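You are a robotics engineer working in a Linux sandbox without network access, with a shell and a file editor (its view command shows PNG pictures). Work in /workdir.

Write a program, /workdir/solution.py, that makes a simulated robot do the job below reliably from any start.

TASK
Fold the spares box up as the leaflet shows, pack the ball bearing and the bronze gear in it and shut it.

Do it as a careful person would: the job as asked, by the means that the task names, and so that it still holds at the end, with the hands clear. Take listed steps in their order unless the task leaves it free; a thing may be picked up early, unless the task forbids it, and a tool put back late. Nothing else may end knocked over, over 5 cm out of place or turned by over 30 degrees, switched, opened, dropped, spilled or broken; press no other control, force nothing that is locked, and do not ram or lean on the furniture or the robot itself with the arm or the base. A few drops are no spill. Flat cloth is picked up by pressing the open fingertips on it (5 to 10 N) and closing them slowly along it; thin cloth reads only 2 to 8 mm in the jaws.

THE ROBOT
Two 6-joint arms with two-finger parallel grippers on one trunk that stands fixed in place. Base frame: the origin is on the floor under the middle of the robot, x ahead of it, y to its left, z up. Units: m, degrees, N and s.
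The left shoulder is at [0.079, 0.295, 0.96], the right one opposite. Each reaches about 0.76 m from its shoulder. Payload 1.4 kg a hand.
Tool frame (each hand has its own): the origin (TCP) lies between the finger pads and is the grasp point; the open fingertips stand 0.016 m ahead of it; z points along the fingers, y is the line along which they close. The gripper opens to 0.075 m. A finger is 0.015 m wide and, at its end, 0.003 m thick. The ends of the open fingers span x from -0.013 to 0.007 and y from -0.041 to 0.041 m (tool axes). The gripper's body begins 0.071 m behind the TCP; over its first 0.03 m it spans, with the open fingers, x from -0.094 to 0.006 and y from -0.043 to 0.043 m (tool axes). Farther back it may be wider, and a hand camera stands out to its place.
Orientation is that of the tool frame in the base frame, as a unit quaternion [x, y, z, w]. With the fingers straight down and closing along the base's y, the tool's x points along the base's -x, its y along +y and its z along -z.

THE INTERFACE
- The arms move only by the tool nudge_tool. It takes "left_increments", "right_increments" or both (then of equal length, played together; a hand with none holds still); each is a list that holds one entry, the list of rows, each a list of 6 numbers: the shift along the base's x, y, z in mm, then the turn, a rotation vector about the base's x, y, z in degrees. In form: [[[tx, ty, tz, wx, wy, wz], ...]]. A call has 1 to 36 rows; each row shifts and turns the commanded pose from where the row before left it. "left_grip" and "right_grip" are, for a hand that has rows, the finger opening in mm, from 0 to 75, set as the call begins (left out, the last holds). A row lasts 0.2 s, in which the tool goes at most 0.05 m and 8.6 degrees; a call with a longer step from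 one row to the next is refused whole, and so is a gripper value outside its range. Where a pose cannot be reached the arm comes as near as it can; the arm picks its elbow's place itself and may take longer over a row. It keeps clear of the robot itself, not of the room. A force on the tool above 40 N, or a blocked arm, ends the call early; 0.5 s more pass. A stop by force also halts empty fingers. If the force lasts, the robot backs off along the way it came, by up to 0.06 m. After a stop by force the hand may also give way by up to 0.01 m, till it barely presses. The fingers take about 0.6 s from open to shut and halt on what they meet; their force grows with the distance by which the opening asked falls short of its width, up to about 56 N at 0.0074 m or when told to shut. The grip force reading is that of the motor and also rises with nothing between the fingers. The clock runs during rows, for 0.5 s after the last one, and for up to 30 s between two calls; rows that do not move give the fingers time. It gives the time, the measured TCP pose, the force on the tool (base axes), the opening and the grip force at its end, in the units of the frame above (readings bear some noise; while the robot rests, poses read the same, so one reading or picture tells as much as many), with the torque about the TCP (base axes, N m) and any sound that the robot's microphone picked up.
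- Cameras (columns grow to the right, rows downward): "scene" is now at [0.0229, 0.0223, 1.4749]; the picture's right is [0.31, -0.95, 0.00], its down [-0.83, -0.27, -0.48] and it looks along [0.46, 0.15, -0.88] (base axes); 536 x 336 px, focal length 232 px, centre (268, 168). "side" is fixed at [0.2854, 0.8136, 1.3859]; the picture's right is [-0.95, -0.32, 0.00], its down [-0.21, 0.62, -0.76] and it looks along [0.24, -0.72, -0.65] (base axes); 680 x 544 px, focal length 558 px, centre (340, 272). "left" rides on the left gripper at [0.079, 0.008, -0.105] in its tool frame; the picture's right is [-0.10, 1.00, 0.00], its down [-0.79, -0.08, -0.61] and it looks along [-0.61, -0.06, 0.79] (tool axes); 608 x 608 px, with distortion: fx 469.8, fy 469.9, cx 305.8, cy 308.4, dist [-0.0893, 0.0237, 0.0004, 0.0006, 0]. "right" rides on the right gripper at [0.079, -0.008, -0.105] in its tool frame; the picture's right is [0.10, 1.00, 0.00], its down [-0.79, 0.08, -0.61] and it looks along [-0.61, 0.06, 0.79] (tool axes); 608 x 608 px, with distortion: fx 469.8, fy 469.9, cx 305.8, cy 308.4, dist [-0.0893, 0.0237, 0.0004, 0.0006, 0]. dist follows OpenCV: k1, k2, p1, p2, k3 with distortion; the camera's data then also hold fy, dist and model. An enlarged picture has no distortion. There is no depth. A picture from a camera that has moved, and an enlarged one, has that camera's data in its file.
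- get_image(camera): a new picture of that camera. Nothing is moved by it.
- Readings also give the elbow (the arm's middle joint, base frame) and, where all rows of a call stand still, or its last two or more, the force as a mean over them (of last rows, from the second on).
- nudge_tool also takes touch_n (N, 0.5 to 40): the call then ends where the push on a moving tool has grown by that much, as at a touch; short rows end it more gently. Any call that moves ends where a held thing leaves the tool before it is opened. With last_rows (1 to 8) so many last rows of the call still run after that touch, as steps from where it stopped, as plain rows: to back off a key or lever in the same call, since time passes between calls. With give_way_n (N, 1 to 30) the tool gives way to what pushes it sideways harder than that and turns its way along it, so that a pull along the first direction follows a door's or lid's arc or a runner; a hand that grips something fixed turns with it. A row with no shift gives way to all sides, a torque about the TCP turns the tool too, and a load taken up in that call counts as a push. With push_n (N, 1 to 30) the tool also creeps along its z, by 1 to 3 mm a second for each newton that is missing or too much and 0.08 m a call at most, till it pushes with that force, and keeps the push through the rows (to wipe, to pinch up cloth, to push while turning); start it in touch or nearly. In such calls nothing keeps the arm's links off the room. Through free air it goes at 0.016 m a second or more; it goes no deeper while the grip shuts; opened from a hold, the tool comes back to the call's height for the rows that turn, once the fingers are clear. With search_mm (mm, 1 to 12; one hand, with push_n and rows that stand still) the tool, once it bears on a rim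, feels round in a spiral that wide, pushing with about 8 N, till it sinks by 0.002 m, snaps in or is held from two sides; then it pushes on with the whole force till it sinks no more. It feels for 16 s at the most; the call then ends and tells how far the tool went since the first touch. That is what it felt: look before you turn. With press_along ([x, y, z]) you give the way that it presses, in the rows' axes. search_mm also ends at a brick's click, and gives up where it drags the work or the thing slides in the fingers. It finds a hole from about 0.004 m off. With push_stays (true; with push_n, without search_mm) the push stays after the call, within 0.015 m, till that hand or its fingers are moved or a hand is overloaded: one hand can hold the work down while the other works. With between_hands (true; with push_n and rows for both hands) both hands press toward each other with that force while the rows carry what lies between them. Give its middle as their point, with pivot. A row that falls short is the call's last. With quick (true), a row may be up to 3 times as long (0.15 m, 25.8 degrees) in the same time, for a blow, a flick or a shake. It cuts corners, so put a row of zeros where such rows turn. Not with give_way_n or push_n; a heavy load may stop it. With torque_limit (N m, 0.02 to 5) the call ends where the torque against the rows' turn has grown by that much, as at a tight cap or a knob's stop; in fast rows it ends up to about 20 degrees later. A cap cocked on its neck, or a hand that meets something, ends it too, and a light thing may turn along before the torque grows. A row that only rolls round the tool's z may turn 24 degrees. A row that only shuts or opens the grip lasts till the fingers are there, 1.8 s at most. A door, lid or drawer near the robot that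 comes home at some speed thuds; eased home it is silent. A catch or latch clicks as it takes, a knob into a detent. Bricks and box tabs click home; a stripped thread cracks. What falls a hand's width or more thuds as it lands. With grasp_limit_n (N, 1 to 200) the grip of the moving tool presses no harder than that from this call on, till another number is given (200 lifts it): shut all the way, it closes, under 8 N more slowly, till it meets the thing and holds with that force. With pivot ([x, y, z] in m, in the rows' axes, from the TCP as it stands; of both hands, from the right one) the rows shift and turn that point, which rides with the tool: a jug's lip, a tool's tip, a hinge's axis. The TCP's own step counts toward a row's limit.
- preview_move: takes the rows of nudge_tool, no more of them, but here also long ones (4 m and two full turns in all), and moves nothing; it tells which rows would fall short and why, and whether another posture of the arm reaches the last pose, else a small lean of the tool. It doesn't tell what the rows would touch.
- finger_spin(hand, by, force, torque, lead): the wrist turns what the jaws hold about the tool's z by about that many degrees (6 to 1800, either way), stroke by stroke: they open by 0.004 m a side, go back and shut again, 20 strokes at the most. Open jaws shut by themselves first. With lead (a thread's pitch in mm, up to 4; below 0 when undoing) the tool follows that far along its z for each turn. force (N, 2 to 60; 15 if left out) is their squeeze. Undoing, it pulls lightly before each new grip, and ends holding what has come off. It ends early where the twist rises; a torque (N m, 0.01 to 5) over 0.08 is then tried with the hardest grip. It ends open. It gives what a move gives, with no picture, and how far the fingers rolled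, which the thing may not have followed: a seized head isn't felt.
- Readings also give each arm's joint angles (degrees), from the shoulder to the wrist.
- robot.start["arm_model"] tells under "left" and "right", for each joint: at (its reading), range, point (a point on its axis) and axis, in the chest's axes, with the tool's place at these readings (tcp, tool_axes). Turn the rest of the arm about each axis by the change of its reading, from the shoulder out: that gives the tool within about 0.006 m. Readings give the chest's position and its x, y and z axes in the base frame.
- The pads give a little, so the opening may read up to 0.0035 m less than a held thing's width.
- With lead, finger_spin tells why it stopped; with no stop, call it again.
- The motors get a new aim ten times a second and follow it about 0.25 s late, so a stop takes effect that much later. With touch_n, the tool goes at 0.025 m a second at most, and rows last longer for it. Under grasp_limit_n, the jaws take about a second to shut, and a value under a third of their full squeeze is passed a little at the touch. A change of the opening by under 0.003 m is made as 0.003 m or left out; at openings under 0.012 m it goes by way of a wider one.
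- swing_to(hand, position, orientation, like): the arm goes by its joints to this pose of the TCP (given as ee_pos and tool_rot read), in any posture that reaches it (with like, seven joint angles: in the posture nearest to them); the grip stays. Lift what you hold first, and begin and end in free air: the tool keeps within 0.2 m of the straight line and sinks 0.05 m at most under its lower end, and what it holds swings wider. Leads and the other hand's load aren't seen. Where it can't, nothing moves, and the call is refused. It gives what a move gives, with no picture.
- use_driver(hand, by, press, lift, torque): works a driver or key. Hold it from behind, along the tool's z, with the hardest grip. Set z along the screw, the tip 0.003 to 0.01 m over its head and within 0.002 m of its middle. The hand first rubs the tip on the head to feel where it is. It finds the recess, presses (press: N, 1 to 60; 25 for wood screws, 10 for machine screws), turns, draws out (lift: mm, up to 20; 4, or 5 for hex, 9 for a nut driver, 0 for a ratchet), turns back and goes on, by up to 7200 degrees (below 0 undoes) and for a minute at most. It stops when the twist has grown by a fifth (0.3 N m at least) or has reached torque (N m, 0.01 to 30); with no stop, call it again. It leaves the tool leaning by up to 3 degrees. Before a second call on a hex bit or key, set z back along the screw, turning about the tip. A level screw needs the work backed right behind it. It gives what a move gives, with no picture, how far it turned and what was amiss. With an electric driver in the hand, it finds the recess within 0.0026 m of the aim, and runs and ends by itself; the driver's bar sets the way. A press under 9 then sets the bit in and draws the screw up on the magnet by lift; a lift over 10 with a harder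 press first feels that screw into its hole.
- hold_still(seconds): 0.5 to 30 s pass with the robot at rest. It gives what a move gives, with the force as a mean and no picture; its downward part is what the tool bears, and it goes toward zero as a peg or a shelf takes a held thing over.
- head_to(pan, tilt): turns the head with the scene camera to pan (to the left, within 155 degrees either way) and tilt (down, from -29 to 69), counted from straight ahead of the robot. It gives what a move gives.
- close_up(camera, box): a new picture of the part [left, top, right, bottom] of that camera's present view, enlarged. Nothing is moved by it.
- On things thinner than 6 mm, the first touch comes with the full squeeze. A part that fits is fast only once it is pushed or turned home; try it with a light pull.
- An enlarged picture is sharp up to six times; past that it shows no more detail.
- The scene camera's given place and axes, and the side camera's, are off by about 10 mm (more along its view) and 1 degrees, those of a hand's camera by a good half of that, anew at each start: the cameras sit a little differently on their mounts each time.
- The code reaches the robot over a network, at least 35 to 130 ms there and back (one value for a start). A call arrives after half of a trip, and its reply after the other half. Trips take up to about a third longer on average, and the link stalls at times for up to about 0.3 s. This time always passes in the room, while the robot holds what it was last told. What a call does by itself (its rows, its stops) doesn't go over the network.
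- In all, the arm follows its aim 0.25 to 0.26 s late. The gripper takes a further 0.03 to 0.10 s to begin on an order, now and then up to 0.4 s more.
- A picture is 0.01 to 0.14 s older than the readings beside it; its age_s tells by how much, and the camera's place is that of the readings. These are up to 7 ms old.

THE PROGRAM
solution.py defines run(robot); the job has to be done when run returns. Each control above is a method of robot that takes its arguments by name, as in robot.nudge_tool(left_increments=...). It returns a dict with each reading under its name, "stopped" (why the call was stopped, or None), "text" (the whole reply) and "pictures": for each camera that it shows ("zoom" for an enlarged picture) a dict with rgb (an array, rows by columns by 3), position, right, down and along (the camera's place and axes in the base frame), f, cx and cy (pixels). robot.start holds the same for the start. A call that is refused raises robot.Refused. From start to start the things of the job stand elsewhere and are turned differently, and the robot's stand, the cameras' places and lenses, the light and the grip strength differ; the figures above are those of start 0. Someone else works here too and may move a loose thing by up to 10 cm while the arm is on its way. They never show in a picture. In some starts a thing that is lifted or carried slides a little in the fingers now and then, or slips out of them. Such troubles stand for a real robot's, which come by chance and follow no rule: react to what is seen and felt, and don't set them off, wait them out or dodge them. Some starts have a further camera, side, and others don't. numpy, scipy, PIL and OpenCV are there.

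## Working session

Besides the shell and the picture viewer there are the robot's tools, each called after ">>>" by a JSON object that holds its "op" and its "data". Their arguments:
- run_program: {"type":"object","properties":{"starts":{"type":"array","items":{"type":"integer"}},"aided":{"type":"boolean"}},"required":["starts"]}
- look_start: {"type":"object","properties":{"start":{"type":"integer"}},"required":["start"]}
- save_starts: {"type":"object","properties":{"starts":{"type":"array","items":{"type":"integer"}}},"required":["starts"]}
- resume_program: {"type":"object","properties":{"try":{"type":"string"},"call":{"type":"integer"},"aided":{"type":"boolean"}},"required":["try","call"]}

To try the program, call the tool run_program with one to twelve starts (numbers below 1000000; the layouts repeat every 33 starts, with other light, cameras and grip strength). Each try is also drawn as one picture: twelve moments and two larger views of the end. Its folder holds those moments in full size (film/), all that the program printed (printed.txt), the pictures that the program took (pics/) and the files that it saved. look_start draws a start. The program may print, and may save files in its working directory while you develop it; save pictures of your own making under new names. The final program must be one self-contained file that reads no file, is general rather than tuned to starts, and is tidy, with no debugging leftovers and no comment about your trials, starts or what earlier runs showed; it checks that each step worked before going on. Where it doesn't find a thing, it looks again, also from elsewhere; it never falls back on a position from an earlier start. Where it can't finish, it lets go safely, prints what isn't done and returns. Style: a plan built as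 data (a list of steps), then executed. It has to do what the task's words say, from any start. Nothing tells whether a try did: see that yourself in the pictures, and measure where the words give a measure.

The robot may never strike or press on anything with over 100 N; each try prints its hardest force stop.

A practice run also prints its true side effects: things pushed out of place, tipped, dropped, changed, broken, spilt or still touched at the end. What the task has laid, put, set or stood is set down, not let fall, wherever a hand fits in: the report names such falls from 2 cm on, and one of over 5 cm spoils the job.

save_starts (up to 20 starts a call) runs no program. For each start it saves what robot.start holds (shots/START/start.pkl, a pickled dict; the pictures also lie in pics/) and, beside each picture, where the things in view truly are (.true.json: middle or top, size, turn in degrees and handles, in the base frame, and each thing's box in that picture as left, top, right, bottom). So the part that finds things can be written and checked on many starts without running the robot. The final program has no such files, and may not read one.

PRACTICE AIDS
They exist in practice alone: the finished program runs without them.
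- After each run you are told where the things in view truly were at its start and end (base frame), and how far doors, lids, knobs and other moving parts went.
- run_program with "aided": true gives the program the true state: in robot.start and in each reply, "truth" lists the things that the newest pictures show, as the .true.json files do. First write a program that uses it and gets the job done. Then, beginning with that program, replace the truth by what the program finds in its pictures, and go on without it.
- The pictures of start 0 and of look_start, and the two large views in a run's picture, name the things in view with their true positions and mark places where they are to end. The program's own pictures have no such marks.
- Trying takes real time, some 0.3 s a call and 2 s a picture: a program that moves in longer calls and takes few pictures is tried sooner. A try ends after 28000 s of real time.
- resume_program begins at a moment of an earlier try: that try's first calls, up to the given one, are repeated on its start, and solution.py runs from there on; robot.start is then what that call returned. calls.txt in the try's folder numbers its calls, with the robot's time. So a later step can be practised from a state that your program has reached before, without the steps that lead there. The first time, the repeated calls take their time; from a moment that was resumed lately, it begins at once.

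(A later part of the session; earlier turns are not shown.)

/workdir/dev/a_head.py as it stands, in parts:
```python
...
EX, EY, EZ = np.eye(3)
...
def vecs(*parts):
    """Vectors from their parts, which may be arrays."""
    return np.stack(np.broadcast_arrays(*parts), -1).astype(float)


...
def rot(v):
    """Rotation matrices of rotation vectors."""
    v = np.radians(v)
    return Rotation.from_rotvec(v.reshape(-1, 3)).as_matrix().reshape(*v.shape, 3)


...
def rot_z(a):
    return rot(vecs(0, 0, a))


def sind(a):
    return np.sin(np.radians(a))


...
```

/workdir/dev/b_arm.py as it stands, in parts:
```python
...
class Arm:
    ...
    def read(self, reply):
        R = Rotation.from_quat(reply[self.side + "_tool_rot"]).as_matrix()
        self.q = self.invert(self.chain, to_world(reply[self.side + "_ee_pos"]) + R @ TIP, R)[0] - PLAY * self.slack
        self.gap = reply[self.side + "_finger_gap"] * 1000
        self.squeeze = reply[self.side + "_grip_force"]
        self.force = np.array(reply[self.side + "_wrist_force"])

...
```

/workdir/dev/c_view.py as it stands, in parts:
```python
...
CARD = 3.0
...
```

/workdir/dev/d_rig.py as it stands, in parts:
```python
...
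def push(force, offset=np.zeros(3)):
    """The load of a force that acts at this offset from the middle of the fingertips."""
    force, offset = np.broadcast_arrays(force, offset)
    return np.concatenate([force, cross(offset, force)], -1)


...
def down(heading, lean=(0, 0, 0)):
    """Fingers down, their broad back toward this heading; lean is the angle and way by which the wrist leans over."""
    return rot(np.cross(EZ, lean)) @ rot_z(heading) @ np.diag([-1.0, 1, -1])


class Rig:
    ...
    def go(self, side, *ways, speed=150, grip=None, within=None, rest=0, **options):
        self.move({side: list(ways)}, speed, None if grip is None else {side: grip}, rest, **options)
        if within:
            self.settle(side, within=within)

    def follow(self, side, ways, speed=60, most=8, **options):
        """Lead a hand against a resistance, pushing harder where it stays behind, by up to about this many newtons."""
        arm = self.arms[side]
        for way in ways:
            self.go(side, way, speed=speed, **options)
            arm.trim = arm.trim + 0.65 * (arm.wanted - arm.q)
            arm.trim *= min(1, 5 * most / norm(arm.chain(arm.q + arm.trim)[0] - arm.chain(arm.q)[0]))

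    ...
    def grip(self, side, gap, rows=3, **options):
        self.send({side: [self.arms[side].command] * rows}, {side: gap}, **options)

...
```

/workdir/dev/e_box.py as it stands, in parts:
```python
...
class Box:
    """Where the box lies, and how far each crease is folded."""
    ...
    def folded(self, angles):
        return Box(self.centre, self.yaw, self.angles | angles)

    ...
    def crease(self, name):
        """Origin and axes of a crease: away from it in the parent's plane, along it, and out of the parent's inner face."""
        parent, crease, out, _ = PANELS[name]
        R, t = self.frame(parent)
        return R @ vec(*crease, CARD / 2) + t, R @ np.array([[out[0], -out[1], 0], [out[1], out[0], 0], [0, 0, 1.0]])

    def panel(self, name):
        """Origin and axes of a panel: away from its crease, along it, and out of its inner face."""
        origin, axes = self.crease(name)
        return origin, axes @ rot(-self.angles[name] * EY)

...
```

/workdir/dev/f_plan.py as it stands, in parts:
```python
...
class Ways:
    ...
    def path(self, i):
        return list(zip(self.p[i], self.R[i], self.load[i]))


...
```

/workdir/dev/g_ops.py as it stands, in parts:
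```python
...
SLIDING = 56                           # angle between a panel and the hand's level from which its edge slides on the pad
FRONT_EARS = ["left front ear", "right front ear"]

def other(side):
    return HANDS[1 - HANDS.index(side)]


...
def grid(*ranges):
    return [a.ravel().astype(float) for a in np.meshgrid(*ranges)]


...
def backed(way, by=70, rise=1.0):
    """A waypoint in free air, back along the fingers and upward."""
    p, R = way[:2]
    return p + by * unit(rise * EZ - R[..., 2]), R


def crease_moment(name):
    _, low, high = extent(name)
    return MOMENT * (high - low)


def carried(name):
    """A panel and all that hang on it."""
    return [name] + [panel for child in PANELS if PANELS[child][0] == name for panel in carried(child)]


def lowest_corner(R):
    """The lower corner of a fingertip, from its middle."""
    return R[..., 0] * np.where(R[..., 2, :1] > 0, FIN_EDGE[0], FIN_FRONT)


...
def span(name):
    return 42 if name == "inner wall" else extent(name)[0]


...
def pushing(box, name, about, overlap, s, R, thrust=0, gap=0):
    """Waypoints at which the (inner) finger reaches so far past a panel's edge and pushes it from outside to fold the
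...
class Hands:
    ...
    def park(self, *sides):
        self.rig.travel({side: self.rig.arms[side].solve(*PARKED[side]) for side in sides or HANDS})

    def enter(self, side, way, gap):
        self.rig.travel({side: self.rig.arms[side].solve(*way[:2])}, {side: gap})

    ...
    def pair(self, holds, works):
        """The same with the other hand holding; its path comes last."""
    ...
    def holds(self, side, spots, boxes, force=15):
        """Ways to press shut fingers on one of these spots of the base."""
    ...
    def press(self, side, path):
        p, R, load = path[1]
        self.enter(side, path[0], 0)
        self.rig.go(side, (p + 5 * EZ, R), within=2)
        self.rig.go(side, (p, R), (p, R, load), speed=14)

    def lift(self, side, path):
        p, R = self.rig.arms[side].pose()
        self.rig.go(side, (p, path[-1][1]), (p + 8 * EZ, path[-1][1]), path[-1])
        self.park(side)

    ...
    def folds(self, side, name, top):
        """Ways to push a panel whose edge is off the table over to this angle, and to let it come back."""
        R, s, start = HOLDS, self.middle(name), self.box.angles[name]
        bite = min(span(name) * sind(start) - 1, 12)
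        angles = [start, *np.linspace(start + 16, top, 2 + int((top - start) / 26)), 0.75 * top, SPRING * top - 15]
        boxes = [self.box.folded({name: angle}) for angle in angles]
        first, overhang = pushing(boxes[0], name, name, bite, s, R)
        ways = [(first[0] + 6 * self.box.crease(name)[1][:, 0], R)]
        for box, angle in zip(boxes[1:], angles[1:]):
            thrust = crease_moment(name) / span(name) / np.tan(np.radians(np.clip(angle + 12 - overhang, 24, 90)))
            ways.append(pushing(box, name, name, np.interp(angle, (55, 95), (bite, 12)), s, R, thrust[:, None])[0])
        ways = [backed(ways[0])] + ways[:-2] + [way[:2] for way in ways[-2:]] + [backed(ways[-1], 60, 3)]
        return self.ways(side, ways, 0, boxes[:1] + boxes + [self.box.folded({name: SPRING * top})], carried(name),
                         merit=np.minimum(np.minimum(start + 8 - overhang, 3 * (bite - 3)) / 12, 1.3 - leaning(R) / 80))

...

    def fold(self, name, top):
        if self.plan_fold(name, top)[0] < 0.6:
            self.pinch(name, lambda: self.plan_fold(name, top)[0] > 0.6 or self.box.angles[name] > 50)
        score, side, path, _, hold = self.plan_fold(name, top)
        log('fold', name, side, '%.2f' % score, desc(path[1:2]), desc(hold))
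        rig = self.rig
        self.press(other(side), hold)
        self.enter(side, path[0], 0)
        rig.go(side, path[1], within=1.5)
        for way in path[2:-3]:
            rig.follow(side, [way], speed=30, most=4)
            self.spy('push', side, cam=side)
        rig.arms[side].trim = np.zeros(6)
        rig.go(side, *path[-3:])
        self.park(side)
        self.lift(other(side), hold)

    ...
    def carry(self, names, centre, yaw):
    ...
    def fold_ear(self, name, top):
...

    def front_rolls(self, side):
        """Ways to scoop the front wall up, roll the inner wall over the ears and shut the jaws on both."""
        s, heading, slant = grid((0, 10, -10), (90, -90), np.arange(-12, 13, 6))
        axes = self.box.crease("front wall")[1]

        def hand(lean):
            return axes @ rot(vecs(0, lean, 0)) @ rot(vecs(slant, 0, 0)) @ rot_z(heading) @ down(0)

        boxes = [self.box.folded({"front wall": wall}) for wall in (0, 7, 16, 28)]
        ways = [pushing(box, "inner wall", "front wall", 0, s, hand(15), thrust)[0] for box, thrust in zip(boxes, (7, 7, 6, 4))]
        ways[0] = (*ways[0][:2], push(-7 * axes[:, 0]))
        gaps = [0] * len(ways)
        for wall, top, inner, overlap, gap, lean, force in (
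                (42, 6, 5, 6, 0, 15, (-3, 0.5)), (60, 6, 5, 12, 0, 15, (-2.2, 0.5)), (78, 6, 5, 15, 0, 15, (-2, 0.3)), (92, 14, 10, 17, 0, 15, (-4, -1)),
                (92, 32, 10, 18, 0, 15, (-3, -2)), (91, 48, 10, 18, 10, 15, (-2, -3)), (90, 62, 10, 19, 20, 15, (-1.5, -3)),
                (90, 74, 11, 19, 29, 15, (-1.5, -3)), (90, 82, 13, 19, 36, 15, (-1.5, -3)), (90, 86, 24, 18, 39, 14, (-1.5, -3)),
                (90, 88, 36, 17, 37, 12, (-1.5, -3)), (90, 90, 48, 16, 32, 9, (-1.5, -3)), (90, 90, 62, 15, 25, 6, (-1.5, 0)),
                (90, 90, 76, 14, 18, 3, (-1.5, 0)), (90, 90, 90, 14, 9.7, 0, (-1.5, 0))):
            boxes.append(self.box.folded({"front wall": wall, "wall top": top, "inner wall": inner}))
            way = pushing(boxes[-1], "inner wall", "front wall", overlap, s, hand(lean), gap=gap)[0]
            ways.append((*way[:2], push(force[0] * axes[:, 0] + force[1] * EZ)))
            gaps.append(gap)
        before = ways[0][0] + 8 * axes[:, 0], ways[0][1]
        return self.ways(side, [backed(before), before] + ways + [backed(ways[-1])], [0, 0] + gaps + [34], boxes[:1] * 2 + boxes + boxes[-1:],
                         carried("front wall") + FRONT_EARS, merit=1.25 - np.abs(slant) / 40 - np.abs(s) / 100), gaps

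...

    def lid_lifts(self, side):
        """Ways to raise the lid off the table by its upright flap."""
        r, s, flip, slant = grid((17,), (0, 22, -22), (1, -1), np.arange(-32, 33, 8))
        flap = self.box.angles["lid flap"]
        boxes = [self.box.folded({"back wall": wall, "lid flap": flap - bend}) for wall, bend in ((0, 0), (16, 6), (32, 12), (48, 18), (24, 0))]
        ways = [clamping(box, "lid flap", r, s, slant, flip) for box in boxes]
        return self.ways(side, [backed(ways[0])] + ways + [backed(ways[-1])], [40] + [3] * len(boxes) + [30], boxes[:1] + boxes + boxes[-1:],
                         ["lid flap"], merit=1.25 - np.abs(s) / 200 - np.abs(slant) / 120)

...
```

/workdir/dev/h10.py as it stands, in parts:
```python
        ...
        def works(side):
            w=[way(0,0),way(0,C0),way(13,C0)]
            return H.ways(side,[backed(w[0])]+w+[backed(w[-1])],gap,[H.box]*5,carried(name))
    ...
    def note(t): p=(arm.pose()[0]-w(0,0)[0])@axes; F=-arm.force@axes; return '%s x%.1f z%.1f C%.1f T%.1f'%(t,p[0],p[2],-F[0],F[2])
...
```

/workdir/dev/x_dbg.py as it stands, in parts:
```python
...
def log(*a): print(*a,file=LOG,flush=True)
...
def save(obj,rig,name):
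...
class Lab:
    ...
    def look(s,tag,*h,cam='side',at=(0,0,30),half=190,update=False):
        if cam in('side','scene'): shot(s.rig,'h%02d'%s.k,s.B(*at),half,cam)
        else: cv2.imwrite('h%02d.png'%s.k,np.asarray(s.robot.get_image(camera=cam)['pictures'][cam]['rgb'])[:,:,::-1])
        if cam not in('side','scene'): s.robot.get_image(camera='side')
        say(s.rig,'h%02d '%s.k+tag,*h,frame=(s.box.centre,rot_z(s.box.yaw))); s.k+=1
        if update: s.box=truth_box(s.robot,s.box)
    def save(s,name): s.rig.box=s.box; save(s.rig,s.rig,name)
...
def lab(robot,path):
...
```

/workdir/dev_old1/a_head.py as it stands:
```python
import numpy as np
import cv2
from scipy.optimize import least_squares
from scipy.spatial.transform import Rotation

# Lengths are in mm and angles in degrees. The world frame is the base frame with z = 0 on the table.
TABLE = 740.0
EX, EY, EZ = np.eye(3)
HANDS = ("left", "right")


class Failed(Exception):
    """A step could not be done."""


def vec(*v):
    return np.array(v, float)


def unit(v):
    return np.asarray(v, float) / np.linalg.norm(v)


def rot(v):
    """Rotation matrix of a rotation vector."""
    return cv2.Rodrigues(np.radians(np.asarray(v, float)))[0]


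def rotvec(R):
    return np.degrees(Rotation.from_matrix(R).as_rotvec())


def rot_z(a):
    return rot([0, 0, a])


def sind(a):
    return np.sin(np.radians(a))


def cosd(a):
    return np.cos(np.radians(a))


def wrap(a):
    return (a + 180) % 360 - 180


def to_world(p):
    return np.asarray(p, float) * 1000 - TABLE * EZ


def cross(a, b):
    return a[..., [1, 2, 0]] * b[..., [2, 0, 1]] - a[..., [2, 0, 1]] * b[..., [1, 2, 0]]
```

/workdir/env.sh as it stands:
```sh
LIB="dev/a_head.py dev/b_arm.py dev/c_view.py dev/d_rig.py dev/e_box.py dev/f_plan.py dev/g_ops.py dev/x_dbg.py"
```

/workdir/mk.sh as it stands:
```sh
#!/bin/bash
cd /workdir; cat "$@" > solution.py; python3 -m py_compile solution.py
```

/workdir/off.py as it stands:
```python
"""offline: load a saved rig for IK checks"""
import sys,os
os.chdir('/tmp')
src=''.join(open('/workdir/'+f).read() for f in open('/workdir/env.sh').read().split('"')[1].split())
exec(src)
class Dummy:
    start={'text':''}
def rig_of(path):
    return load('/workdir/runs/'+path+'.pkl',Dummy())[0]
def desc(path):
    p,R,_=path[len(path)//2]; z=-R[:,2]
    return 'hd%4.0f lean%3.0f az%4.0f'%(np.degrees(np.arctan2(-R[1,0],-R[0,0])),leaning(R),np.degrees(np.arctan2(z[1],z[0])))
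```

```bash
cd /workdir
python3 - <<'E'
import re
p='dev/g_ops.py'; s=open(p).read()
s=s.replace("def fold(self, name, top):","def fold(self, name, top, dwell=0):")
s=s.replace("""            self.spy('push', side, cam=side)
        rig.arms[side].trim = np.zeros(6)
        rig.go(side, *path[-3:])""","""        while dwell > 0:
            rig.note(rig.robot.hold_still(seconds=min(dwell, 30)))
            dwell -= 30
        self.spy('push', side, cam=side)
        rig.arms[side].trim = np.zeros(6)
        rig.go(side, *path[-3:])""")
s=s.replace("""        bite = min(span(name) * sind(start) - 1, 12)""","""        bite = min(span(name) * sind(start) - 1, 12)""")
open(p,'w').write(s)
E
cat > dev/h9.py <<'E'
DEBUG=1
def run(robot):
    L,H,see=lab(robot,'061_start6/sides')
    see('start')
    try:
        for d in(0,0,30,120,300):
            H.fold('left side',145,d); see('folded %d'%d)
        for i in range(3):
            L.rig.robot.hold_still(seconds=30); see('wait')
        L.save('sides'); L.look('p')
    except Exception as e:
        import traceback; log('FAILED',traceback.format_exc()[-600:]); L.look('f')
E
. ./env.sh; ./mk.sh $LIB dev/h9.py; cat runs/059_start6/log.txt | cut -c1-230
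```

```text
711 868 start box [418, 65, 2] 11.0 RS 76? LS 68 RBE 77 LBE 78 RFE 70? LFE 75? IW 1
roll right 0.94 hd  10 lean 16 az-101 hd  60 lean  0 az-180
729 897.1 h00 down R p[  -6.2 -181.9    1. ] e[-2.4 -1.1 -1. ] F[-0.9 -0.5  9.5] g0.0 box [418, 65, 1] 11.0 RS 76 LS 68 RBE 77 LBE 78 RFE 70 LFE 75 IW 1
732 899.4 h01 pressed R p[  -5.9 -171.9    1.9] e[-2.1  1.  -0.1] F[-0.6 -8.1  4.8] g0.0 box [418, 65, 1] 11.0 RS 76 LS 68 RBE 77 LBE 78 RFE 70 LFE 75 IW 1
735 901.1 h02 lift R p[  -5.4 -171.1   11.4] e[-1.6  0.9 -2. ] F[ 1.7 -7.8 -1.4] g0.0 box [418, 65, 1] 11.0 RS 76 LS 68 RBE 77 LBE 78 RFE 70 LFE 75 FW 4 TOP 2 IW 2
738 903.0 h03 lift R p[  -5.6 -167.4   28.2] e[-1.8  1.7  0.3] F[ 1.3 -5.7 -0.3] g0.0 box [418, 65, 1] 11.0 RS 76 LS 68 RBE 77 LBE 78 RFE 70 LFE 75 FW 10 TOP 8 IW 7
741 905.0 h04 lift R p[  -5.6 -160.4   45. ] e[-1.8  1.2 -0.9] F[ 0.9 -4.1 -1.2] g0.0 box [418, 65, 1] 11.0 RS 76 LS 68 RBE 77 LBE 78 RFE 70 LFE 75 FW 18 TOP 11 IW 10
744 906.9 h05 g0 R p[  -6.4 -145.1   67.2] e[ 3.6 -2.1  4.3] F[ 1.4 -4.2 -0.6] g0.0 box [418, 65, 1] 11.0 RS 76 LS 68 RBE 77 LBE 78 RFE 70 LFE 75 FW 34 TOP 11 IW 10
747 908.8 h06 g0 R p[  -7.5 -127.1   80.2] e[ 2.5 -8.3  6.8] F[-1.1 -5.9  4.7] g0.0 box [418, 65, 1] 11.0 RS 75 LS 68 RBE 77 LBE 78 RFE 72 LFE 75 FW 45 TOP 15 IW 13
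750 910.7 h07 g0 R p[-15.9 -87.6  71.1] e[-5.9  3.5 -8.1] F[-2.6 -3.7  0.9] g0.0 box [418, 65, 1] 11.0 RS 72 LS 68 RBE 77 LBE 78 RFE 85 LFE 84 FW 77 TOP 13 IW 5
753 912.5 h08 g0 R p[-14.9 -60.3  72.9] e[-4.9  5.3 -4.3] F[-2.8 -5.   0.2] g0.0 box [418, 65, 1] 11.0 RS 72 LS 68 RBE 77 LBE 78 RFE 112 LFE 107 FW 96 TOP 16 IW 7
756 914.0 h09 g0 R p[-14.7 -56.3  70.6] e[-4.7  0.6 -1.1] F[-4.  -5.3  3.4] g0.0 box [418, 65, 1] 11.0 RS 70 LS 68 RBE 77 LBE 78 RFE 116 LFE 110 FW 98 TOP 21 IW 10
759 915.5 h10 g10 R p[-15.1 -54.7  65. ] e[-5.1  1.6  0.5] F[-0.1 -2.   6.3] g9.9 box [418, 65, 1] 11.0 RS 68 LS 66 RBE 77 LBE 78 RFE 121 LFE 118 FW 100 TOP 32 IW 12
762 917.0 h11 g20 R p[-13.4 -55.1  60.1] e[-3.4  4.   3.6] F[-0.6 -1.4  6.4] g20.1 box [418, 65, 1] 11.0 RS 66 LS 66 RBE 77 LBE 78 RFE 125 LFE 125 FW 101 TOP 39 IW 12
765 918.5 h12 g29 R p[-12.6 -56.3  54.8] e[-2.6  5.   5.9] F[-2.  -0.4  7.9] g29.3 box [418, 65, 1] 11.0 RS 67 LS 67 RBE 77 LBE 78 RFE 132 LFE 132 FW 102 TOP 45 IW 12
768 919.9 h13 g36 R p[-12.1 -57.1  50.5] e[-2.1  7.1  7.5] F[-0.7  0.1 10.3] g36.5 box [418, 65, 1] 11.0 RS 69 LS 69 RBE 77 LBE 78 RFE 139 LFE 139 FW 103 TOP 50 IW 12
771 921.4 h14 g39 R p[-11.7 -57.2  48.7] e[-1.7  8.2 12.7] F[-5.2 -3.5 12.6] g39.5 box [418, 65, 1] 11.0 RS 70 LS 70 RBE 77 LBE 78 RFE 142 LFE 142 FW 103 TOP 52 IW 12
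774 922.9 h15 g37 R p[-11.5 -56.3  49. ] e[-1.5  9.8 18.3] F[-5.8 -5.7 14.8] g36.9 box [418, 65, 1] 11.0 RS 71 LS 71 RBE 77 LBE 78 RFE 143 LFE 143 FW 103 TOP 53 IW 12
777 924.3 h16 g32 R p[-11.7 -54.3  49.4] e[-1.7 12.5 23.3] F[-4.6 -4.8 17.1] g31.9 box [418, 65, 1] 11.0 RS 72 LS 72 RBE 77 LBE 78 RFE 145 LFE 145 FW 103 TOP 55 IW 12
780 925.8 h17 g25 R p[-11.2 -54.2  49.9] e[-1.2 13.8 27.6] F[-4.7 -4.4 17.1] g25.1 box [418, 65, 1] 11.0 RS 72 LS 72 RBE 77 LBE 78 RFE 147 LFE 147 FW 103 TOP 58 IW 11
783 927.5 h18 g18 R p[-10.7 -52.9  50.2] e[-0.7 17.5 30.9] F[-4.7 -3.3 18.4] g18.2 box [418, 65, 1] 11.0 RS 73 LS 73 RBE 77 LBE 78 RFE 148 LFE 148 FW 102 TOP 61 IW 8
786 928.9 h19 g0 R p[ -8.7 -50.1  51. ] e[ 1.3 23.  32.4] F[-3.6 -1.1 18.9] g0.0 box [418, 65, 1] 11.0 RS 74 LS 74 RBE 77 LBE 78 RFE 148 LFE 149 FW 101 TOP 64 IW 7
795 944 rolled box [418, 65, 1] 11.0 RS 74? LS 72 RBE 77 LBE 78 RFE 88? LFE 88? FW 59? TOP 35? IW 2
== saved rolled at call 795
796 944.1 h20 p box [418, 65, 1] 11.0 RS 74? LS 72 RBE 77 LBE 78 RFE 88? LFE 88? FW 59? TOP 35? IW 2
```

>>> {"op": "resume_program", "data": {"try": "061_start6", "call": 199, "aided": true}}

```text
start 6: the program ran to its end; ended at 336 s after 20 calls; force stops 0; side effects: spares box is still touched; picture: runs/062_start6/film.png
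truly, at the start (base frame, m): spares box middle [0.448, 0.044, 0.741], turned -16.0 degrees; ball bearing middle [0.58, -0.178, 0.749], turned -97.0 degrees; spares box inside top [0.449, 0.046, 0.743], turned -16.0 degrees; bronze gear middle [0.361, -0.182, 0.748], turned 30.0 degrees; spares box left side middle [0.353, 0.072, 0.741], turned to 0.0 degrees (shut 90.0, open 0.0); spares box left back ear middle [0.382, 0.167, 0.741], turned to 0.0 degrees (shut 90.0, open 0.0); spares box inner wall middle [0.406, -0.101, 0.741], turned to 0.0 degrees (shut 90.0, open 0.0); spares box left front ear middle [0.325, -0.026, 0.741], turned to -0.0 degrees (shut 90.0, open 0.0); spares box wall top middle [0.413, -0.076, 0.741], turned to -0.0 degrees (shut 90.0, open 0.0); spares box front wall middle [0.42, -0.051, 0.741], turned to -0.0 degrees (shut 90.0, open 0.0); spares box back wall middle [0.477, 0.139, 0.741], turned to -0.0 degrees (shut 90.0, open 0.0); spares box left lid wing middle [0.419, 0.257, 0.741], turned to 0.0 degrees (shut 90.0, open 0.0); spares box right front ear middle [0.515, -0.082, 0.741], turned to -0.0 degrees (shut 90.0, open 0.0); spares box lid middle [0.503, 0.229, 0.741], turned to 0.0 degrees (shut 90.0, open 0.0); spares box right side middle [0.544, 0.016, 0.741], turned to 0.0 degrees (shut 90.0, open 0.0); spares box right back ear middle [0.571, 0.111, 0.741], turned to 0.0 degrees (shut 90.0, open 0.0)
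truly, at the end (base frame, m): spares box middle [0.406, 0.124, 0.741], turned -20.0 degrees; ball bearing middle [0.58, -0.178, 0.749], turned -97.0 degrees; spares box inside top [0.407, 0.126, 0.743], turned -20.0 degrees; bronze gear middle [0.361, -0.182, 0.748], turned 30.0 degrees; spares box right side middle [0.485, 0.096, 0.763], turned to 73.2 degrees (shut 90.0, open 0.0); spares box left side middle [0.33, 0.152, 0.764], turned to 79.0 degrees (shut 90.0, open 0.0); spares box right back ear middle [0.518, 0.189, 0.763], turned to -1.0 degrees (shut 90.0, open 0.0); spares box back wall middle [0.44, 0.218, 0.741], turned to 0.2 degrees (shut 90.0, open 0.0); spares box left back ear middle [0.363, 0.245, 0.763], turned to -0.6 degrees (shut 90.0, open 0.0); spares box right front ear middle [0.451, 0.0, 0.763], turned to -1.0 degrees (shut 90.0, open 0.0); spares box front wall middle [0.373, 0.031, 0.742], turned to 0.1 degrees (shut 90.0, open 0.0); spares box wall top middle [0.364, 0.007, 0.742], turned to -0.0 degrees (shut 90.0, open 0.0); spares box right lid wing middle [0.556, 0.279, 0.742], turned to 0.0 degrees (shut 90.0, open 0.0); spares box lid middle [0.472, 0.306, 0.742], turned to -0.1 degrees (shut 90.0, open 0.0); spares box inner wall middle [0.355, -0.017, 0.742], turned to -0.0 degrees (shut 90.0, open 0.0); spares box left lid wing middle [0.389, 0.339, 0.742], turned to 0.0 degrees (shut 90.0, open 0.0)
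truly, parts that move: spares box left side turns from 90 (shut) to 0 (open) degrees: 0 at the start, 0 to 138.3 on the way, 79 at the end; spares box left back ear turns from 90 (shut) to 0 (open) degrees: 0 at the start, -7.2 to 0.2 on the way, -0.6 at the end; spares box inner wall turns from 90 (shut) to 0 (open) degrees: 0 at the start, 0 to 0 on the way, -0 at the end; spares box left front ear turns from 90 (shut) to 0 (open) degrees: -0 at the start, -7.2 to -0 on the way, -0.5 at the end; spares box wall top turns from 90 (shut) to 0 (open) degrees: -0 at the start, -0 to -0 on the way, -0 at the end; spares box front wall turns from 90 (shut) to 0 (open) degrees: -0 at the start, -0 to 0.2 on the way, 0.1 at the end; spares box back wall turns from 90 (shut) to 0 (open) degrees: -0 at the start, -0 to 0.2 on the way, 0.2 at the end; spares box left lid wing turns from 90 (shut) to 0 (open) degrees: 0 at the start, 0 to 0 on the way, 0 at the end
```

```bash
cd /workdir; ./L 80
```

```text
/workdir/runs/062_start6
203 300 start box [406, 124, 1] -20.0 RS 73 LS 75 RBE -1 LBE -1 RFE -1? LFE -1
fold left side right 0.87 hd 108 lean 36 az-150 hd  75 lean 12 az  90
217 333.7 h00 push R p[-54.3   3.8  27.8] e[-5.8 -1.7  1. ] F[-5.2 -4.4  7.4] g0.0 box [406, 124, 1] -20.0 RS 73 LS 138 RBE -1 LBE -7 RFE -1 LFE -7
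FAILED de: list(ways)}, speed, None if grip is None else {side: grip}, rest, **options)
    ~~~~~~~~~^^^^^^^^^^^^^^^^^^^^^^^^^^^^^^^^^^^^^^^^^^^^^^^^^^^^^^^^^^^^^^^^^^^^^^^^^^^^^^^^^^^^
  File "solution.py", line 514, in move
    self.send(commands, grips, **options)
    ~~~~~~~~~^^^^^^^^^^^^^^^^^^^^^^^^^^^^
  File "solution.py", line 481, in send
    raise Failed("a move was stopped: " + str(reply["stopped"] or short[0]))
<run_path>.Failed: a move was stopped: right hand out of reach, approached as far as the arm can: row 6 (row 6: the arm would meet the other arm; short by 0.004 m and 0.0 degrees)

219 335.7 h01 f box [406, 124, 1] -20.0 RS 73 LS 79 RBE -1 LBE -1 RFE -1
```

```bash
cd /workdir
cat > dev/h9.py <<'E'
DEBUG=1
def run(robot):
    L,H,see=lab(robot,'061_start6/sides')
    see('start')
    for d in(0,0,30,120,300):
        try:
            H.fold('right side',150,d); see('folded %d'%d)
        except Exception as e:
            import traceback; log('FAILED',traceback.format_exc()[-200:]); L.look('f'); return
    for i in range(3):
        L.rig.robot.hold_still(seconds=30); see('wait')
    L.save('sides'); L.look('p')
E
. ./env.sh; ./mk.sh $LIB dev/h9.py; tail -3 runs/062_start6/calls.txt | cut -c1-600
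```

```text
217 333.8 s get_image
218 335.7 s nudge_tool
219 335.8 s close_up
```

>>> {"op": "resume_program", "data": {"try": "061_start6", "call": 199, "aided": true}}

```text
start 6: the program ran to its end; ended at 1092 s after 141 calls; force stops 0; side effects: none; picture: runs/063_start6/film.png
truly, at the start (base frame, m): spares box middle [0.448, 0.044, 0.741], turned -16.0 degrees; ball bearing middle [0.58, -0.178, 0.749], turned -97.0 degrees; spares box inside top [0.449, 0.046, 0.743], turned -16.0 degrees; bronze gear middle [0.361, -0.182, 0.748], turned 30.0 degrees; spares box left side middle [0.353, 0.072, 0.741], turned to 0.0 degrees (shut 90.0, open 0.0); spares box left back ear middle [0.382, 0.167, 0.741], turned to 0.0 degrees (shut 90.0, open 0.0); spares box inner wall middle [0.406, -0.101, 0.741], turned to 0.0 degrees (shut 90.0, open 0.0); spares box left front ear middle [0.325, -0.026, 0.741], turned to -0.0 degrees (shut 90.0, open 0.0); spares box wall top middle [0.413, -0.076, 0.741], turned to -0.0 degrees (shut 90.0, open 0.0); spares box front wall middle [0.42, -0.051, 0.741], turned to -0.0 degrees (shut 90.0, open 0.0); spares box back wall middle [0.477, 0.139, 0.741], turned to -0.0 degrees (shut 90.0, open 0.0); spares box left lid wing middle [0.419, 0.257, 0.741], turned to 0.0 degrees (shut 90.0, open 0.0); spares box right front ear middle [0.515, -0.082, 0.741], turned to -0.0 degrees (shut 90.0, open 0.0); spares box lid middle [0.503, 0.229, 0.741], turned to 0.0 degrees (shut 90.0, open 0.0); spares box right side middle [0.544, 0.016, 0.741], turned to 0.0 degrees (shut 90.0, open 0.0); spares box right back ear middle [0.571, 0.111, 0.741], turned to 0.0 degrees (shut 90.0, open 0.0)
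truly, at the end (base frame, m): spares box middle [0.404, 0.123, 0.741], turned -20.0 degrees; ball bearing middle [0.58, -0.178, 0.749], turned -97.0 degrees; spares box inside top [0.405, 0.125, 0.743], turned -20.0 degrees; bronze gear middle [0.361, -0.182, 0.748], turned 30.0 degrees; spares box left back ear middle [0.36, 0.244, 0.763], turned to -0.7 degrees (shut 90.0, open 0.0); spares box left lid wing middle [0.387, 0.338, 0.742], turned to 0.0 degrees (shut 90.0, open 0.0); spares box left side middle [0.327, 0.151, 0.763], turned to 74.9 degrees (shut 90.0, open 0.0); spares box lid middle [0.47, 0.305, 0.742], turned to -0.2 degrees (shut 90.0, open 0.0); spares box back wall middle [0.438, 0.217, 0.742], turned to 0.2 degrees (shut 90.0, open 0.0); spares box lid flap middle [0.5, 0.389, 0.742], turned to 0.0 degrees (shut 90.0, open 0.0); spares box right back ear middle [0.514, 0.189, 0.764], turned to -0.7 degrees (shut 90.0, open 0.0); spares box left front ear middle [0.292, 0.056, 0.763], turned to -0.6 degrees (shut 90.0, open 0.0); priming bung middle [0.33, 0.605, 0.756], turned -90.0 degrees; spares box right lid wing middle [0.555, 0.277, 0.742], turned to -0.0 degrees (shut 90.0, open 0.0); pump vane middle [0.465, 0.568, 0.758], turned 0.0 degrees; spares box right side middle [0.48, 0.096, 0.764], turned to 79.9 degrees (shut 90.0, open 0.0)
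truly, parts that move: spares box left side turns from 90 (shut) to 0 (open) degrees: 0 at the start, 0 to 75.4 on the way, 74.9 at the end; spares box left back ear turns from 90 (shut) to 0 (open) degrees: 0 at the start, -1.2 to 0 on the way, -0.7 at the end; spares box inner wall turns from 90 (shut) to 0 (open) degrees: 0 at the start, 0 to 0 on the way, -0 at the end; spares box left front ear turns from 90 (shut) to 0 (open) degrees: -0 at the start, -1.1 to -0 on the way, -0.6 at the end; spares box wall top turns from 90 (shut) to 0 (open) degrees: -0 at the start, -0.1 to -0 on the way, -0.1 at the end; spares box front wall turns from 90 (shut) to 0 (open) degrees: -0 at the start, -0 to 0.1 on the way, 0 at the end; spares box back wall turns from 90 (shut) to 0 (open) degrees: -0 at the start, -0 to 0.3 on the way, 0.2 at the end; spares box left lid wing turns from 90 (shut) to 0 (open) degrees: 0 at the start, 0 to 0 on the way, 0 at the end
```

```bash
cd /workdir; ./L 80
```

```text
/workdir/runs/063_start6
203 300 start box [406, 124, 1] -20.0 RS 73 LS 75 RBE -1 LBE -1 RFE -1? LFE -1
fold right side right 0.87 hd   9 lean 36 az-120 hd  60 lean  0 az-180
215 331.5 h00 push R p[58.1  3.9 27.4] e[10.8  0.1  1.6] F[5.3 0.9 2.1] g0.0 box [406, 124, 1] -20.0 RS 134 LS 75 RBE -1 LBE -1 RFE -1 LFE -1
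223 346 folded 0 box [406, 124, 1] -20.0 RS 76 LS 75 RBE -1 LBE -1 RFE -1? LFE -1
fold right side right 0.87 hd   9 lean 36 az-120 hd  75 lean  0 az-180
236 379.1 h01 push R p[57.8  3.6 27.6] e[10.5 -0.2  1.7] F[4.2 0.5 1.1] g0.0 box [406, 124, 1] -20.0 RS 134 LS 75 RBE -1 LBE -1 RFE -1 LFE -1
244 394 folded 0 box [406, 124, 1] -20.0 RS 78 LS 75 RBE -1 LBE -1 RFE -1? LFE -1
fold right side right 0.87 hd   9 lean 36 az-120 hd  75 lean  0 az-180
259 458.7 h02 push R p[55.9  4.5 29.4] e[8.6 0.7 3.6] F[ 3.2 -0.6  1.3] g0.0 box [406, 124, 1] -20.0 RS 134 LS 75 RBE -1 LBE -1 RFE -1 LFE -1
267 474 folded 30 box [406, 124, 1] -20.0 RS 80 LS 75 RBE -1 LBE -1 RFE -1? LFE -1
fold right side right 0.87 hd   9 lean 36 az-120 hd  75 lean  0 az-180
287 633.0 h03 push R p[52.6  5.6 32.9] e[5.3 1.8 7. ] F[ 1.9 -0.4  0.3] g0.0 box [406, 124, 1] -20.0 RS 134 LS 75 RBE -1 LBE -1 RFE -1 LFE -1
295 648 folded 120 box [406, 124, 1] -20.0 RS 80 LS 75 RBE -1 LBE -1 RFE -1? LFE -1
fold right side right 0.87 hd  -5 lean 36 az-120 hd  60 lean  0 az-180
316 985.7 h04 push R p[50.5  4.5 34.8] e[3.5 0.9 8.5] F[ 1.3 -0.7  1.9] g0.0 box [404, 124, 1] -20.0 RS 134 LS 75 RBE -1 LBE -1 RFE -1 LFE -1
324 1000 folded 300 box [404, 123, 1] -20.0 RS 80 LS 75 RBE -1 LBE -1 RFE -1? LFE -1
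329 1031 wait box [404, 123, 1] -20.0 RS 80 LS 75 RBE -1 LBE -1 RFE -1? LFE -1
334 1061 wait box [404, 123, 1] -20.0 RS 80 LS 75 RBE -1 LBE -1 RFE -1? LFE -1
339 1092 wait box [404, 123, 1] -20.0 RS 80 LS 75 RBE -1 LBE -1 RFE -1? LFE -1
== saved sides at call 339
340 1092.2 h05 p box [404, 123, 1] -20.0 RS 80 LS 75 RBE -1 LBE -1 RFE -1? LFE -1
```

```bash
cd /workdir
python3 - <<'E'
p='dev/g_ops.py'; s=open(p).read()
a=s.index("    def front_rolls(self, side):"); b=s.index("    def lid_lifts(self, side):")
new='''    def front_hands(self):
        """Places along the front crease, and hands that close across it, by how far they lean outward."""
        s, heading, slant = grid((0, 10, -10), (90, -90), np.arange(-12, 13, 6))
        axes = self.box.crease("front wall")[1]
        return (s, lambda lean: axes @ rot(vecs(0, lean, 0)) @ rot(vecs(slant, 0, 0)) @ rot_z(heading) @ down(0),
                1.25 - np.abs(slant) / 40 - np.abs(s) / 100)

    def front_box(self, wall, top, inner):
        return self.box.folded({"front wall": wall, "wall top": top, "inner wall": inner})

    def front_scoops(self, side):
        """Ways to scoop the front panel up on the outer finger, grip its end and bend that against the front wall."""
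        s, hand, merit = self.front_hands()
        out, along, _ = self.box.crease("front wall")[1].T
        ways, boxes = [], []
        for *angles, lean, depth, thrust in ((0, 0, 0, 15, 0, 7), (4, 2, 2, 15, 0, 7), (10, 8, 7, 15, 0, 6), (18, 11, 10, 15, 1, 4),
                                             (30, 12, 11, 16, 8, 1), (41, 12, 11, 18, 25, 0), (46, 12, 11, 20, 44, 0)):
            boxes.append(self.front_box(*angles))
            origin, axes = boxes[-1].panel("inner wall")
            R, edge = hand(lean), origin + vecs(span("inner wall"), s, -CARD / 2) @ axes.T
            inward = -R[..., 1] * np.sign(R[..., 1] @ out)[:, None] * SCOOP_GAP / 2
            force = 2 * min(angles[0] / 10, 1) * axes[:, 2] - thrust * axes[:, 0]
            ways.append((edge + inward + depth * R[..., 2] - lowest_corner(R)[..., 2:] * EZ * (depth < 5), R, push(force, -inward)))
        for wall, lean, force in ((46, 20, 0), (30, 12, 3.5), (14, 2, 7), (0, -8, 9), (14, 22, 0)):
            boxes.append(self.front_box(wall, 90 - lean - wall, 0))
            origin, axes = boxes[-1].panel("wall top")
            load = push(-force * boxes[-1].panel("front wall")[1][:, 2]) - np.r_[0, 0, 0, crease_moment("wall top") * along] * (force > 0)
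            ways.append((origin + vecs(4.5, s, 0) @ axes.T, hand(lean), load))
        before = ways[0][0] + 8 * out, ways[0][1]
        gaps = [SCOOP_GAP] * 9 + [3] * 5 + [SCOOP_GAP]
        return self.ways(side, [backed(before), before] + ways + [backed(ways[-1], 70, 0.2)], gaps, boxes[:1] * 2 + boxes + boxes[-1:],
                         carried("front wall") + FRONT_EARS, merit=merit)

    def scoop_front(self):
        spots = [(x, y) for x in (0, 30, -30) for y in (30, 50)]
        score, side, path, _, hold = self.pair(lambda side: self.holds(side, spots, [self.box]), self.front_scoops)
        log('scoop', side, '%.2f' % score, desc(path[1:2]), desc(hold))
        rig, (p, R, _) = self.rig, path[1]
        self.press(other(side), hold)
        self.enter(side, path[0], SCOOP_GAP)
        rig.go(side, (p + 5 * EZ, R), within=2)
        rig.go(side, (p, R), (p, R, push(-4 * EZ)), speed=14)
        self.spy('down', side, cam=side)
        rig.go(side, (*path[2][:2], push(-3 * EZ)), (*path[2][:2], path[2][2] + push(-3 * EZ)), speed=14)
        self.spy('pressed', side, cam=side)
        for way in path[3:7]:
            rig.go(side, way, speed=30)
            self.spy('lift', side, cam=side)
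        rig.follow(side, path[7:9], speed=40, most=3)
        self.spy('up', side, cam=side)
        rig.follow(side, path[9:10], most=3, grip=12)
        rig.grip(side, 0, grasp_limit_n=200)
        self.spy('clamp', side, cam=side)
        for way in path[10:13]:
            rig.go(side, way, speed=40)
            self.spy('twist', side, cam=side)
        rig.arms[side].trim = np.zeros(6)
        rig.go(side, path[13], speed=60)
        rig.grip(side, SCOOP_GAP)
        rig.go(side, path[14])
        self.park(side)
        self.lift(other(side), hold)

    ROLL = ((25, 58, 12, 14, 30, 15, (-3, 0.5)), (45, 62, 14, 14, 36, 15, (-3, 0)), (65, 66, 14, 14, 42, 15, (-3, -2)),
            (80, 72, 14, 14, 46, 15, (-2, -3.5)), (87, 82, 14, 16, 42, 15, (-1, -5)), (89, 88, 22, 18, 37, 15, (0, -7)),
            (90, 90, 36, 14, 33, 12, (0, -7)), (90, 90, 50, 8, 32, 8, (0, -5)), (90, 90, 60, 2, 30, 4, (0, -3)))

    def front_rolls(self, side):
        """Ways to push the front wall up, turn the inner wall over the ears and shut the jaws on both."""
        s, hand, merit = self.front_hands()
        origin, axes = self.box.crease("front wall")
        boxes = [self.box]
        ways = [(pushing(self.box, "inner wall", "front wall", 14, s, hand(15), gap=30)[0][0] + 8 * axes[:, 0], hand(15))]
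        for *angles, overlap, gap, lean, force in self.ROLL:
            boxes.append(self.front_box(*angles))
            way = pushing(boxes[-1], "inner wall", "front wall", overlap, s, hand(lean), gap=gap)[0]
            ways.append((*way[:2], push(force[0] * axes[:, 0] + force[1] * EZ)))
        boxes.append(self.front_box(90, 90, 90))
        ways.append((origin + vecs(-3.3, s, 8) @ axes.T, hand(0)))
        gaps = [30, 30] + [stage[4] for stage in self.ROLL] + [10, 34]
        return self.ways(side, [backed(ways[0])] + ways + [backed(ways[-1])], gaps, boxes[:1] + boxes + boxes[-1:],
                         carried("front wall") + FRONT_EARS, merit=merit)

    def roll_front(self):
        spots = [(x, y) for x in (0, 30, -30) for y in (30, 50)]
        score, side, path, _, hold = self.pair(lambda side: self.holds(side, spots, [self.box]), self.front_rolls)
        log('roll', side, '%.2f' % score, desc(path[1:2]), desc(hold))
        rig, arm = self.rig, self.rig.arms[side]
        self.press(other(side), hold)
        self.enter(side, path[0], 30)
        rig.go(side, path[1], within=2)
        for way, gap in zip(path[2:-1], [stage[4] for stage in self.ROLL] + [20]):
            rig.follow(side, [way], grip=gap, most=5, speed=40)
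            self.spy('g%d' % gap, side, cam=side)
        rig.grip(side, 0, grasp_limit_n=200)
        self.spy('shut', side, cam=side)
        arm.trim = np.zeros(6)
        rig.grip(side, 34)
        rig.go(side, path[-1])
        self.park(side)
        self.lift(other(side), hold)

'''
s=s[:a]+new+s[b:]
s=s.replace('FRONT_EARS = [','SCOOP_GAP = 30\nFRONT_EARS = [')
open(p,'w').write(s)
E
cat > /tmp/t.py <<'E'
exec(open('/workdir/off.py').read())
L=Lab(Dummy(),'063_start6/sides'); 
ang={'left side':80,'right side':80,'left front ear':60,'right front ear':60,'left back ear':88,'right back ear':88}
H=Hands(L.rig,Box((420,60),15,ang))
spots = [(x, y) for x in (0, 30, -30) for y in (30, 50)]
def show(path):
    for p,R,f in path: print((p-H.box.centre)@rot_z(H.box.yaw), f[:3]@rot_z(H.box.yaw), (f[3:]@rot_z(H.box.yaw)).round())
r=H.pair(lambda side: H.holds(side, spots, [H.box]), H.front_scoops); print(r[0],r[1]); show(r[2])
H.box=H.front_box(15,48,6)
r=H.pair(lambda side: H.holds(side, spots, [H.box]), H.front_rolls); print(r[0],r[1]); show(r[2])
E
python3 /tmp/t.py
```

```text
1.073967742919922 right
[  -3.7 -172.9   73.8] [0. 0. 0.] [0. 0. 0.]
[  -0.  -163.8    4.5] [0. 0. 0.] [0. 0. 0.]
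[  -0.  -155.8    4.5] [0. 7. 0.] [27. -0. -0.]
[   0.  -155.5   14.2] [ 0.   7.  -0.2] [30. -0. -0.]
[  -0.  -151.5   32.3] [ 0.   6.3 -0.7] [35. -0. -0.]
[   0.1 -144.1   47.5] [-0.   4.4 -1. ] [31. -0. -0.]
[   0.8 -130.4   57.7] [0.  2.2 0.4] [ 3.  0. -0.]
[   2.6 -112.4   54.5] [0.  1.8 0.9] [-4.  0. -0.]
[  4.6 -98.8  42.3] [0.  1.9 0.7] [-1.  0. -0.]
[   0.  -109.4   38.2] [0. 0. 0.] [0. 0. 0.]
[  -0.  -116.5   28.5] [-0.  -1.7 -3. ] [-206.   -0.    0.]
[  -0.  -120.4   16.9] [-0.  -1.7 -6.8] [-206.   -0.    0.]
[   0. -121.    6.] [ 0.  0. -9.] [-206.   -0.    0.]
[   0.  -121.9   16.6] [0. 0. 0.] [0. 0. 0.]
[  -6.2 -143.9   82.8] [0. 0. 0.] [0. 0. 0.]
0.1774585723876953 right
[   7.5 -173.7  109.9] [0. 0. 0.] [0. 0. 0.]
[  11.2 -164.6   40.6] [0. 0. 0.] [0. 0. 0.]
[  11.6 -134.2   52.2] [-0.   3.   0.5] [0. 0. 0.]
[  13.1 -112.3   61.5] [-0.  3.  0.] [0. 0. 0.]
[ 13.7 -90.   60.6] [-0.  3. -2.] [0. 0. 0.]
[ 13.9 -74.   52. ] [ 0.   2.  -3.5] [0. 0. 0.]
[ 13.8 -66.3  43.2] [ 0.  1. -5.] [0. 0. 0.]
[ 13.4 -64.8  36.2] [ 0.  0. -7.] [0. 0. 0.]
[ 12.9 -61.8  28. ] [ 0.  0. -7.] [0. 0. 0.]
[ 12.4 -62.1  19.1] [ 0.  0. -5.] [0. 0. 0.]
[ 11.9 -62.9  11.4] [ 0.  0. -3.] [0. 0. 0.]
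[ 10.  -73.2   9.5] [0. 0. 0.] [0. 0. 0.]
[  6.3 -73.2  79.4] [0. 0. 0.] [0. 0. 0.]
```

```bash
cd /workdir; cat > dev/h9.py <<'E'
DEBUG=1
def run(robot):
    L,H,see=lab(robot,'063_start6/sides')
    see('start')
    try:
        H.carry(['left side','right side'],(420,60),15); see('carried')
        H.fold('left side',145,20); see('folded')
        for n,top in(('left back ear',150),('right back ear',150),('left front ear',105),('right front ear',105)):
            H.fold_ear(n,top); see('ear')
        L.save('ears'); L.look('p')
        H.scoop_front(); see('scooped'); L.save('scooped')
        H.roll_front(); see('rolled'); L.save('rolled'); L.look('p')
    except Exception as e:
        import traceback; log('FAILED',traceback.format_exc()[-400:]); L.look('f')
E
. ./env.sh; ./mk.sh $LIB dev/h9.py
```

```text
(no output)
```

>>> {"op": "resume_program", "data": {"try": "063_start6", "call": 339, "aided": true}}

```text
start 6: the program ran to its end; ended at 1494 s after 240 calls; force stops 0; side effects: none; picture: runs/064_start6/film.png
truly, at the start (base frame, m): spares box middle [0.448, 0.044, 0.741], turned -16.0 degrees; ball bearing middle [0.58, -0.178, 0.749], turned -97.0 degrees; spares box inside top [0.449, 0.046, 0.743], turned -16.0 degrees; bronze gear middle [0.361, -0.182, 0.748], turned 30.0 degrees; spares box left side middle [0.353, 0.072, 0.741], turned to 0.0 degrees (shut 90.0, open 0.0); spares box left back ear middle [0.382, 0.167, 0.741], turned to 0.0 degrees (shut 90.0, open 0.0); spares box inner wall middle [0.406, -0.101, 0.741], turned to 0.0 degrees (shut 90.0, open 0.0); spares box left front ear middle [0.325, -0.026, 0.741], turned to -0.0 degrees (shut 90.0, open 0.0); spares box wall top middle [0.413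, -0.076, 0.741], turned to -0.0 degrees (shut 90.0, open 0.0); spares box front wall middle [0.42, -0.051, 0.741], turned to -0.0 degrees (shut 90.0, open 0.0); spares box back wall middle [0.477, 0.139, 0.741], turned to -0.0 degrees (shut 90.0, open 0.0); spares box left lid wing middle [0.419, 0.257, 0.741], turned to 0.0 degrees (shut 90.0, open 0.0); spares box right front ear middle [0.515, -0.082, 0.741], turned to -0.0 degrees (shut 90.0, open 0.0); spares box lid middle [0.503, 0.229, 0.741], turned to 0.0 degrees (shut 90.0, open 0.0); spares box right side middle [0.544, 0.016, 0.741], turned to 0.0 degrees (shut 90.0, open 0.0); spares box right back ear middle [0.571, 0.111, 0.741], turned to 0.0 degrees (shut 90.0, open 0.0)
truly, at the end (base frame, m): spares box middle [0.428, 0.067, 0.741], turned 17.0 degrees; ball bearing middle [0.58, -0.178, 0.749], turned -97.0 degrees; spares box inside top [0.427, 0.069, 0.743], turned 17.0 degrees; bronze gear middle [0.361, -0.182, 0.748], turned 30.0 degrees; spares box lid flap middle [0.345, 0.337, 0.742], turned to 0.0 degrees (shut 90.0, open 0.0); spares box left lid wing middle [0.285, 0.229, 0.742], turned to 0.2 degrees (shut 90.0, open 0.0); spares box lid middle [0.371, 0.252, 0.742], turned to -0.3 degrees (shut 90.0, open 0.0); spares box left back ear middle [0.323, 0.138, 0.764], turned to 6.8 degrees (shut 90.0, open 0.0); spares box right lid wing middle [0.455, 0.281, 0.742], turned to 0.0 degrees (shut 90.0, open 0.0); spares box back wall middle [0.399, 0.162, 0.742], turned to 0.2 degrees (shut 90.0, open 0.0); spares box right back ear middle [0.458, 0.158, 0.768], turned to 78.3 degrees (shut 90.0, open 0.0); priming bung middle [0.33, 0.605, 0.756], turned -90.0 degrees; spares box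 left side middle [0.349, 0.043, 0.763], turned to 75.9 degrees (shut 90.0, open 0.0); pump vane middle [0.465, 0.568, 0.758], turned 0.0 degrees; spares box left front ear middle [0.398, -0.022, 0.77], turned to 84.1 degrees (shut 90.0, open 0.0); spares box inner wall middle [0.456, -0.027, 0.806], turned to 9.5 degrees (shut 90.0, open 0.0)
truly, parts that move: spares box left side turns from 90 (shut) to 0 (open) degrees: 0 at the start, 0 to 102.1 on the way, 75.9 at the end; spares box left back ear turns from 90 (shut) to 0 (open) degrees: 0 at the start, -1.2 to 21.8 on the way, 6.8 at the end; spares box inner wall turns from 90 (shut) to 0 (open) degrees: 0 at the start, 0 to 24.9 on the way, 9.5 at the end; spares box left front ear turns from 90 (shut) to 0 (open) degrees: -0 at the start, -1.1 to 144.8 on the way, 84.1 at the end; spares box wall top turns from 90 (shut) to 0 (open) degrees: -0 at the start, -0.1 to 72.6 on the way, 39.1 at the end; spares box front wall turns from 90 (shut) to 0 (open) degrees: -0 at the start, -3.3 to 95.5 on the way, 53.4 at the end; spares box back wall turns from 90 (shut) to 0 (open) degrees: -0 at the start, -1.6 to 0.8 on the way, 0.2 at the end; spares box left lid wing turns from 90 (shut) to 0 (open) degrees: 0 at the start, 0 to 0.2 on the way, 0.2 at the end
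```

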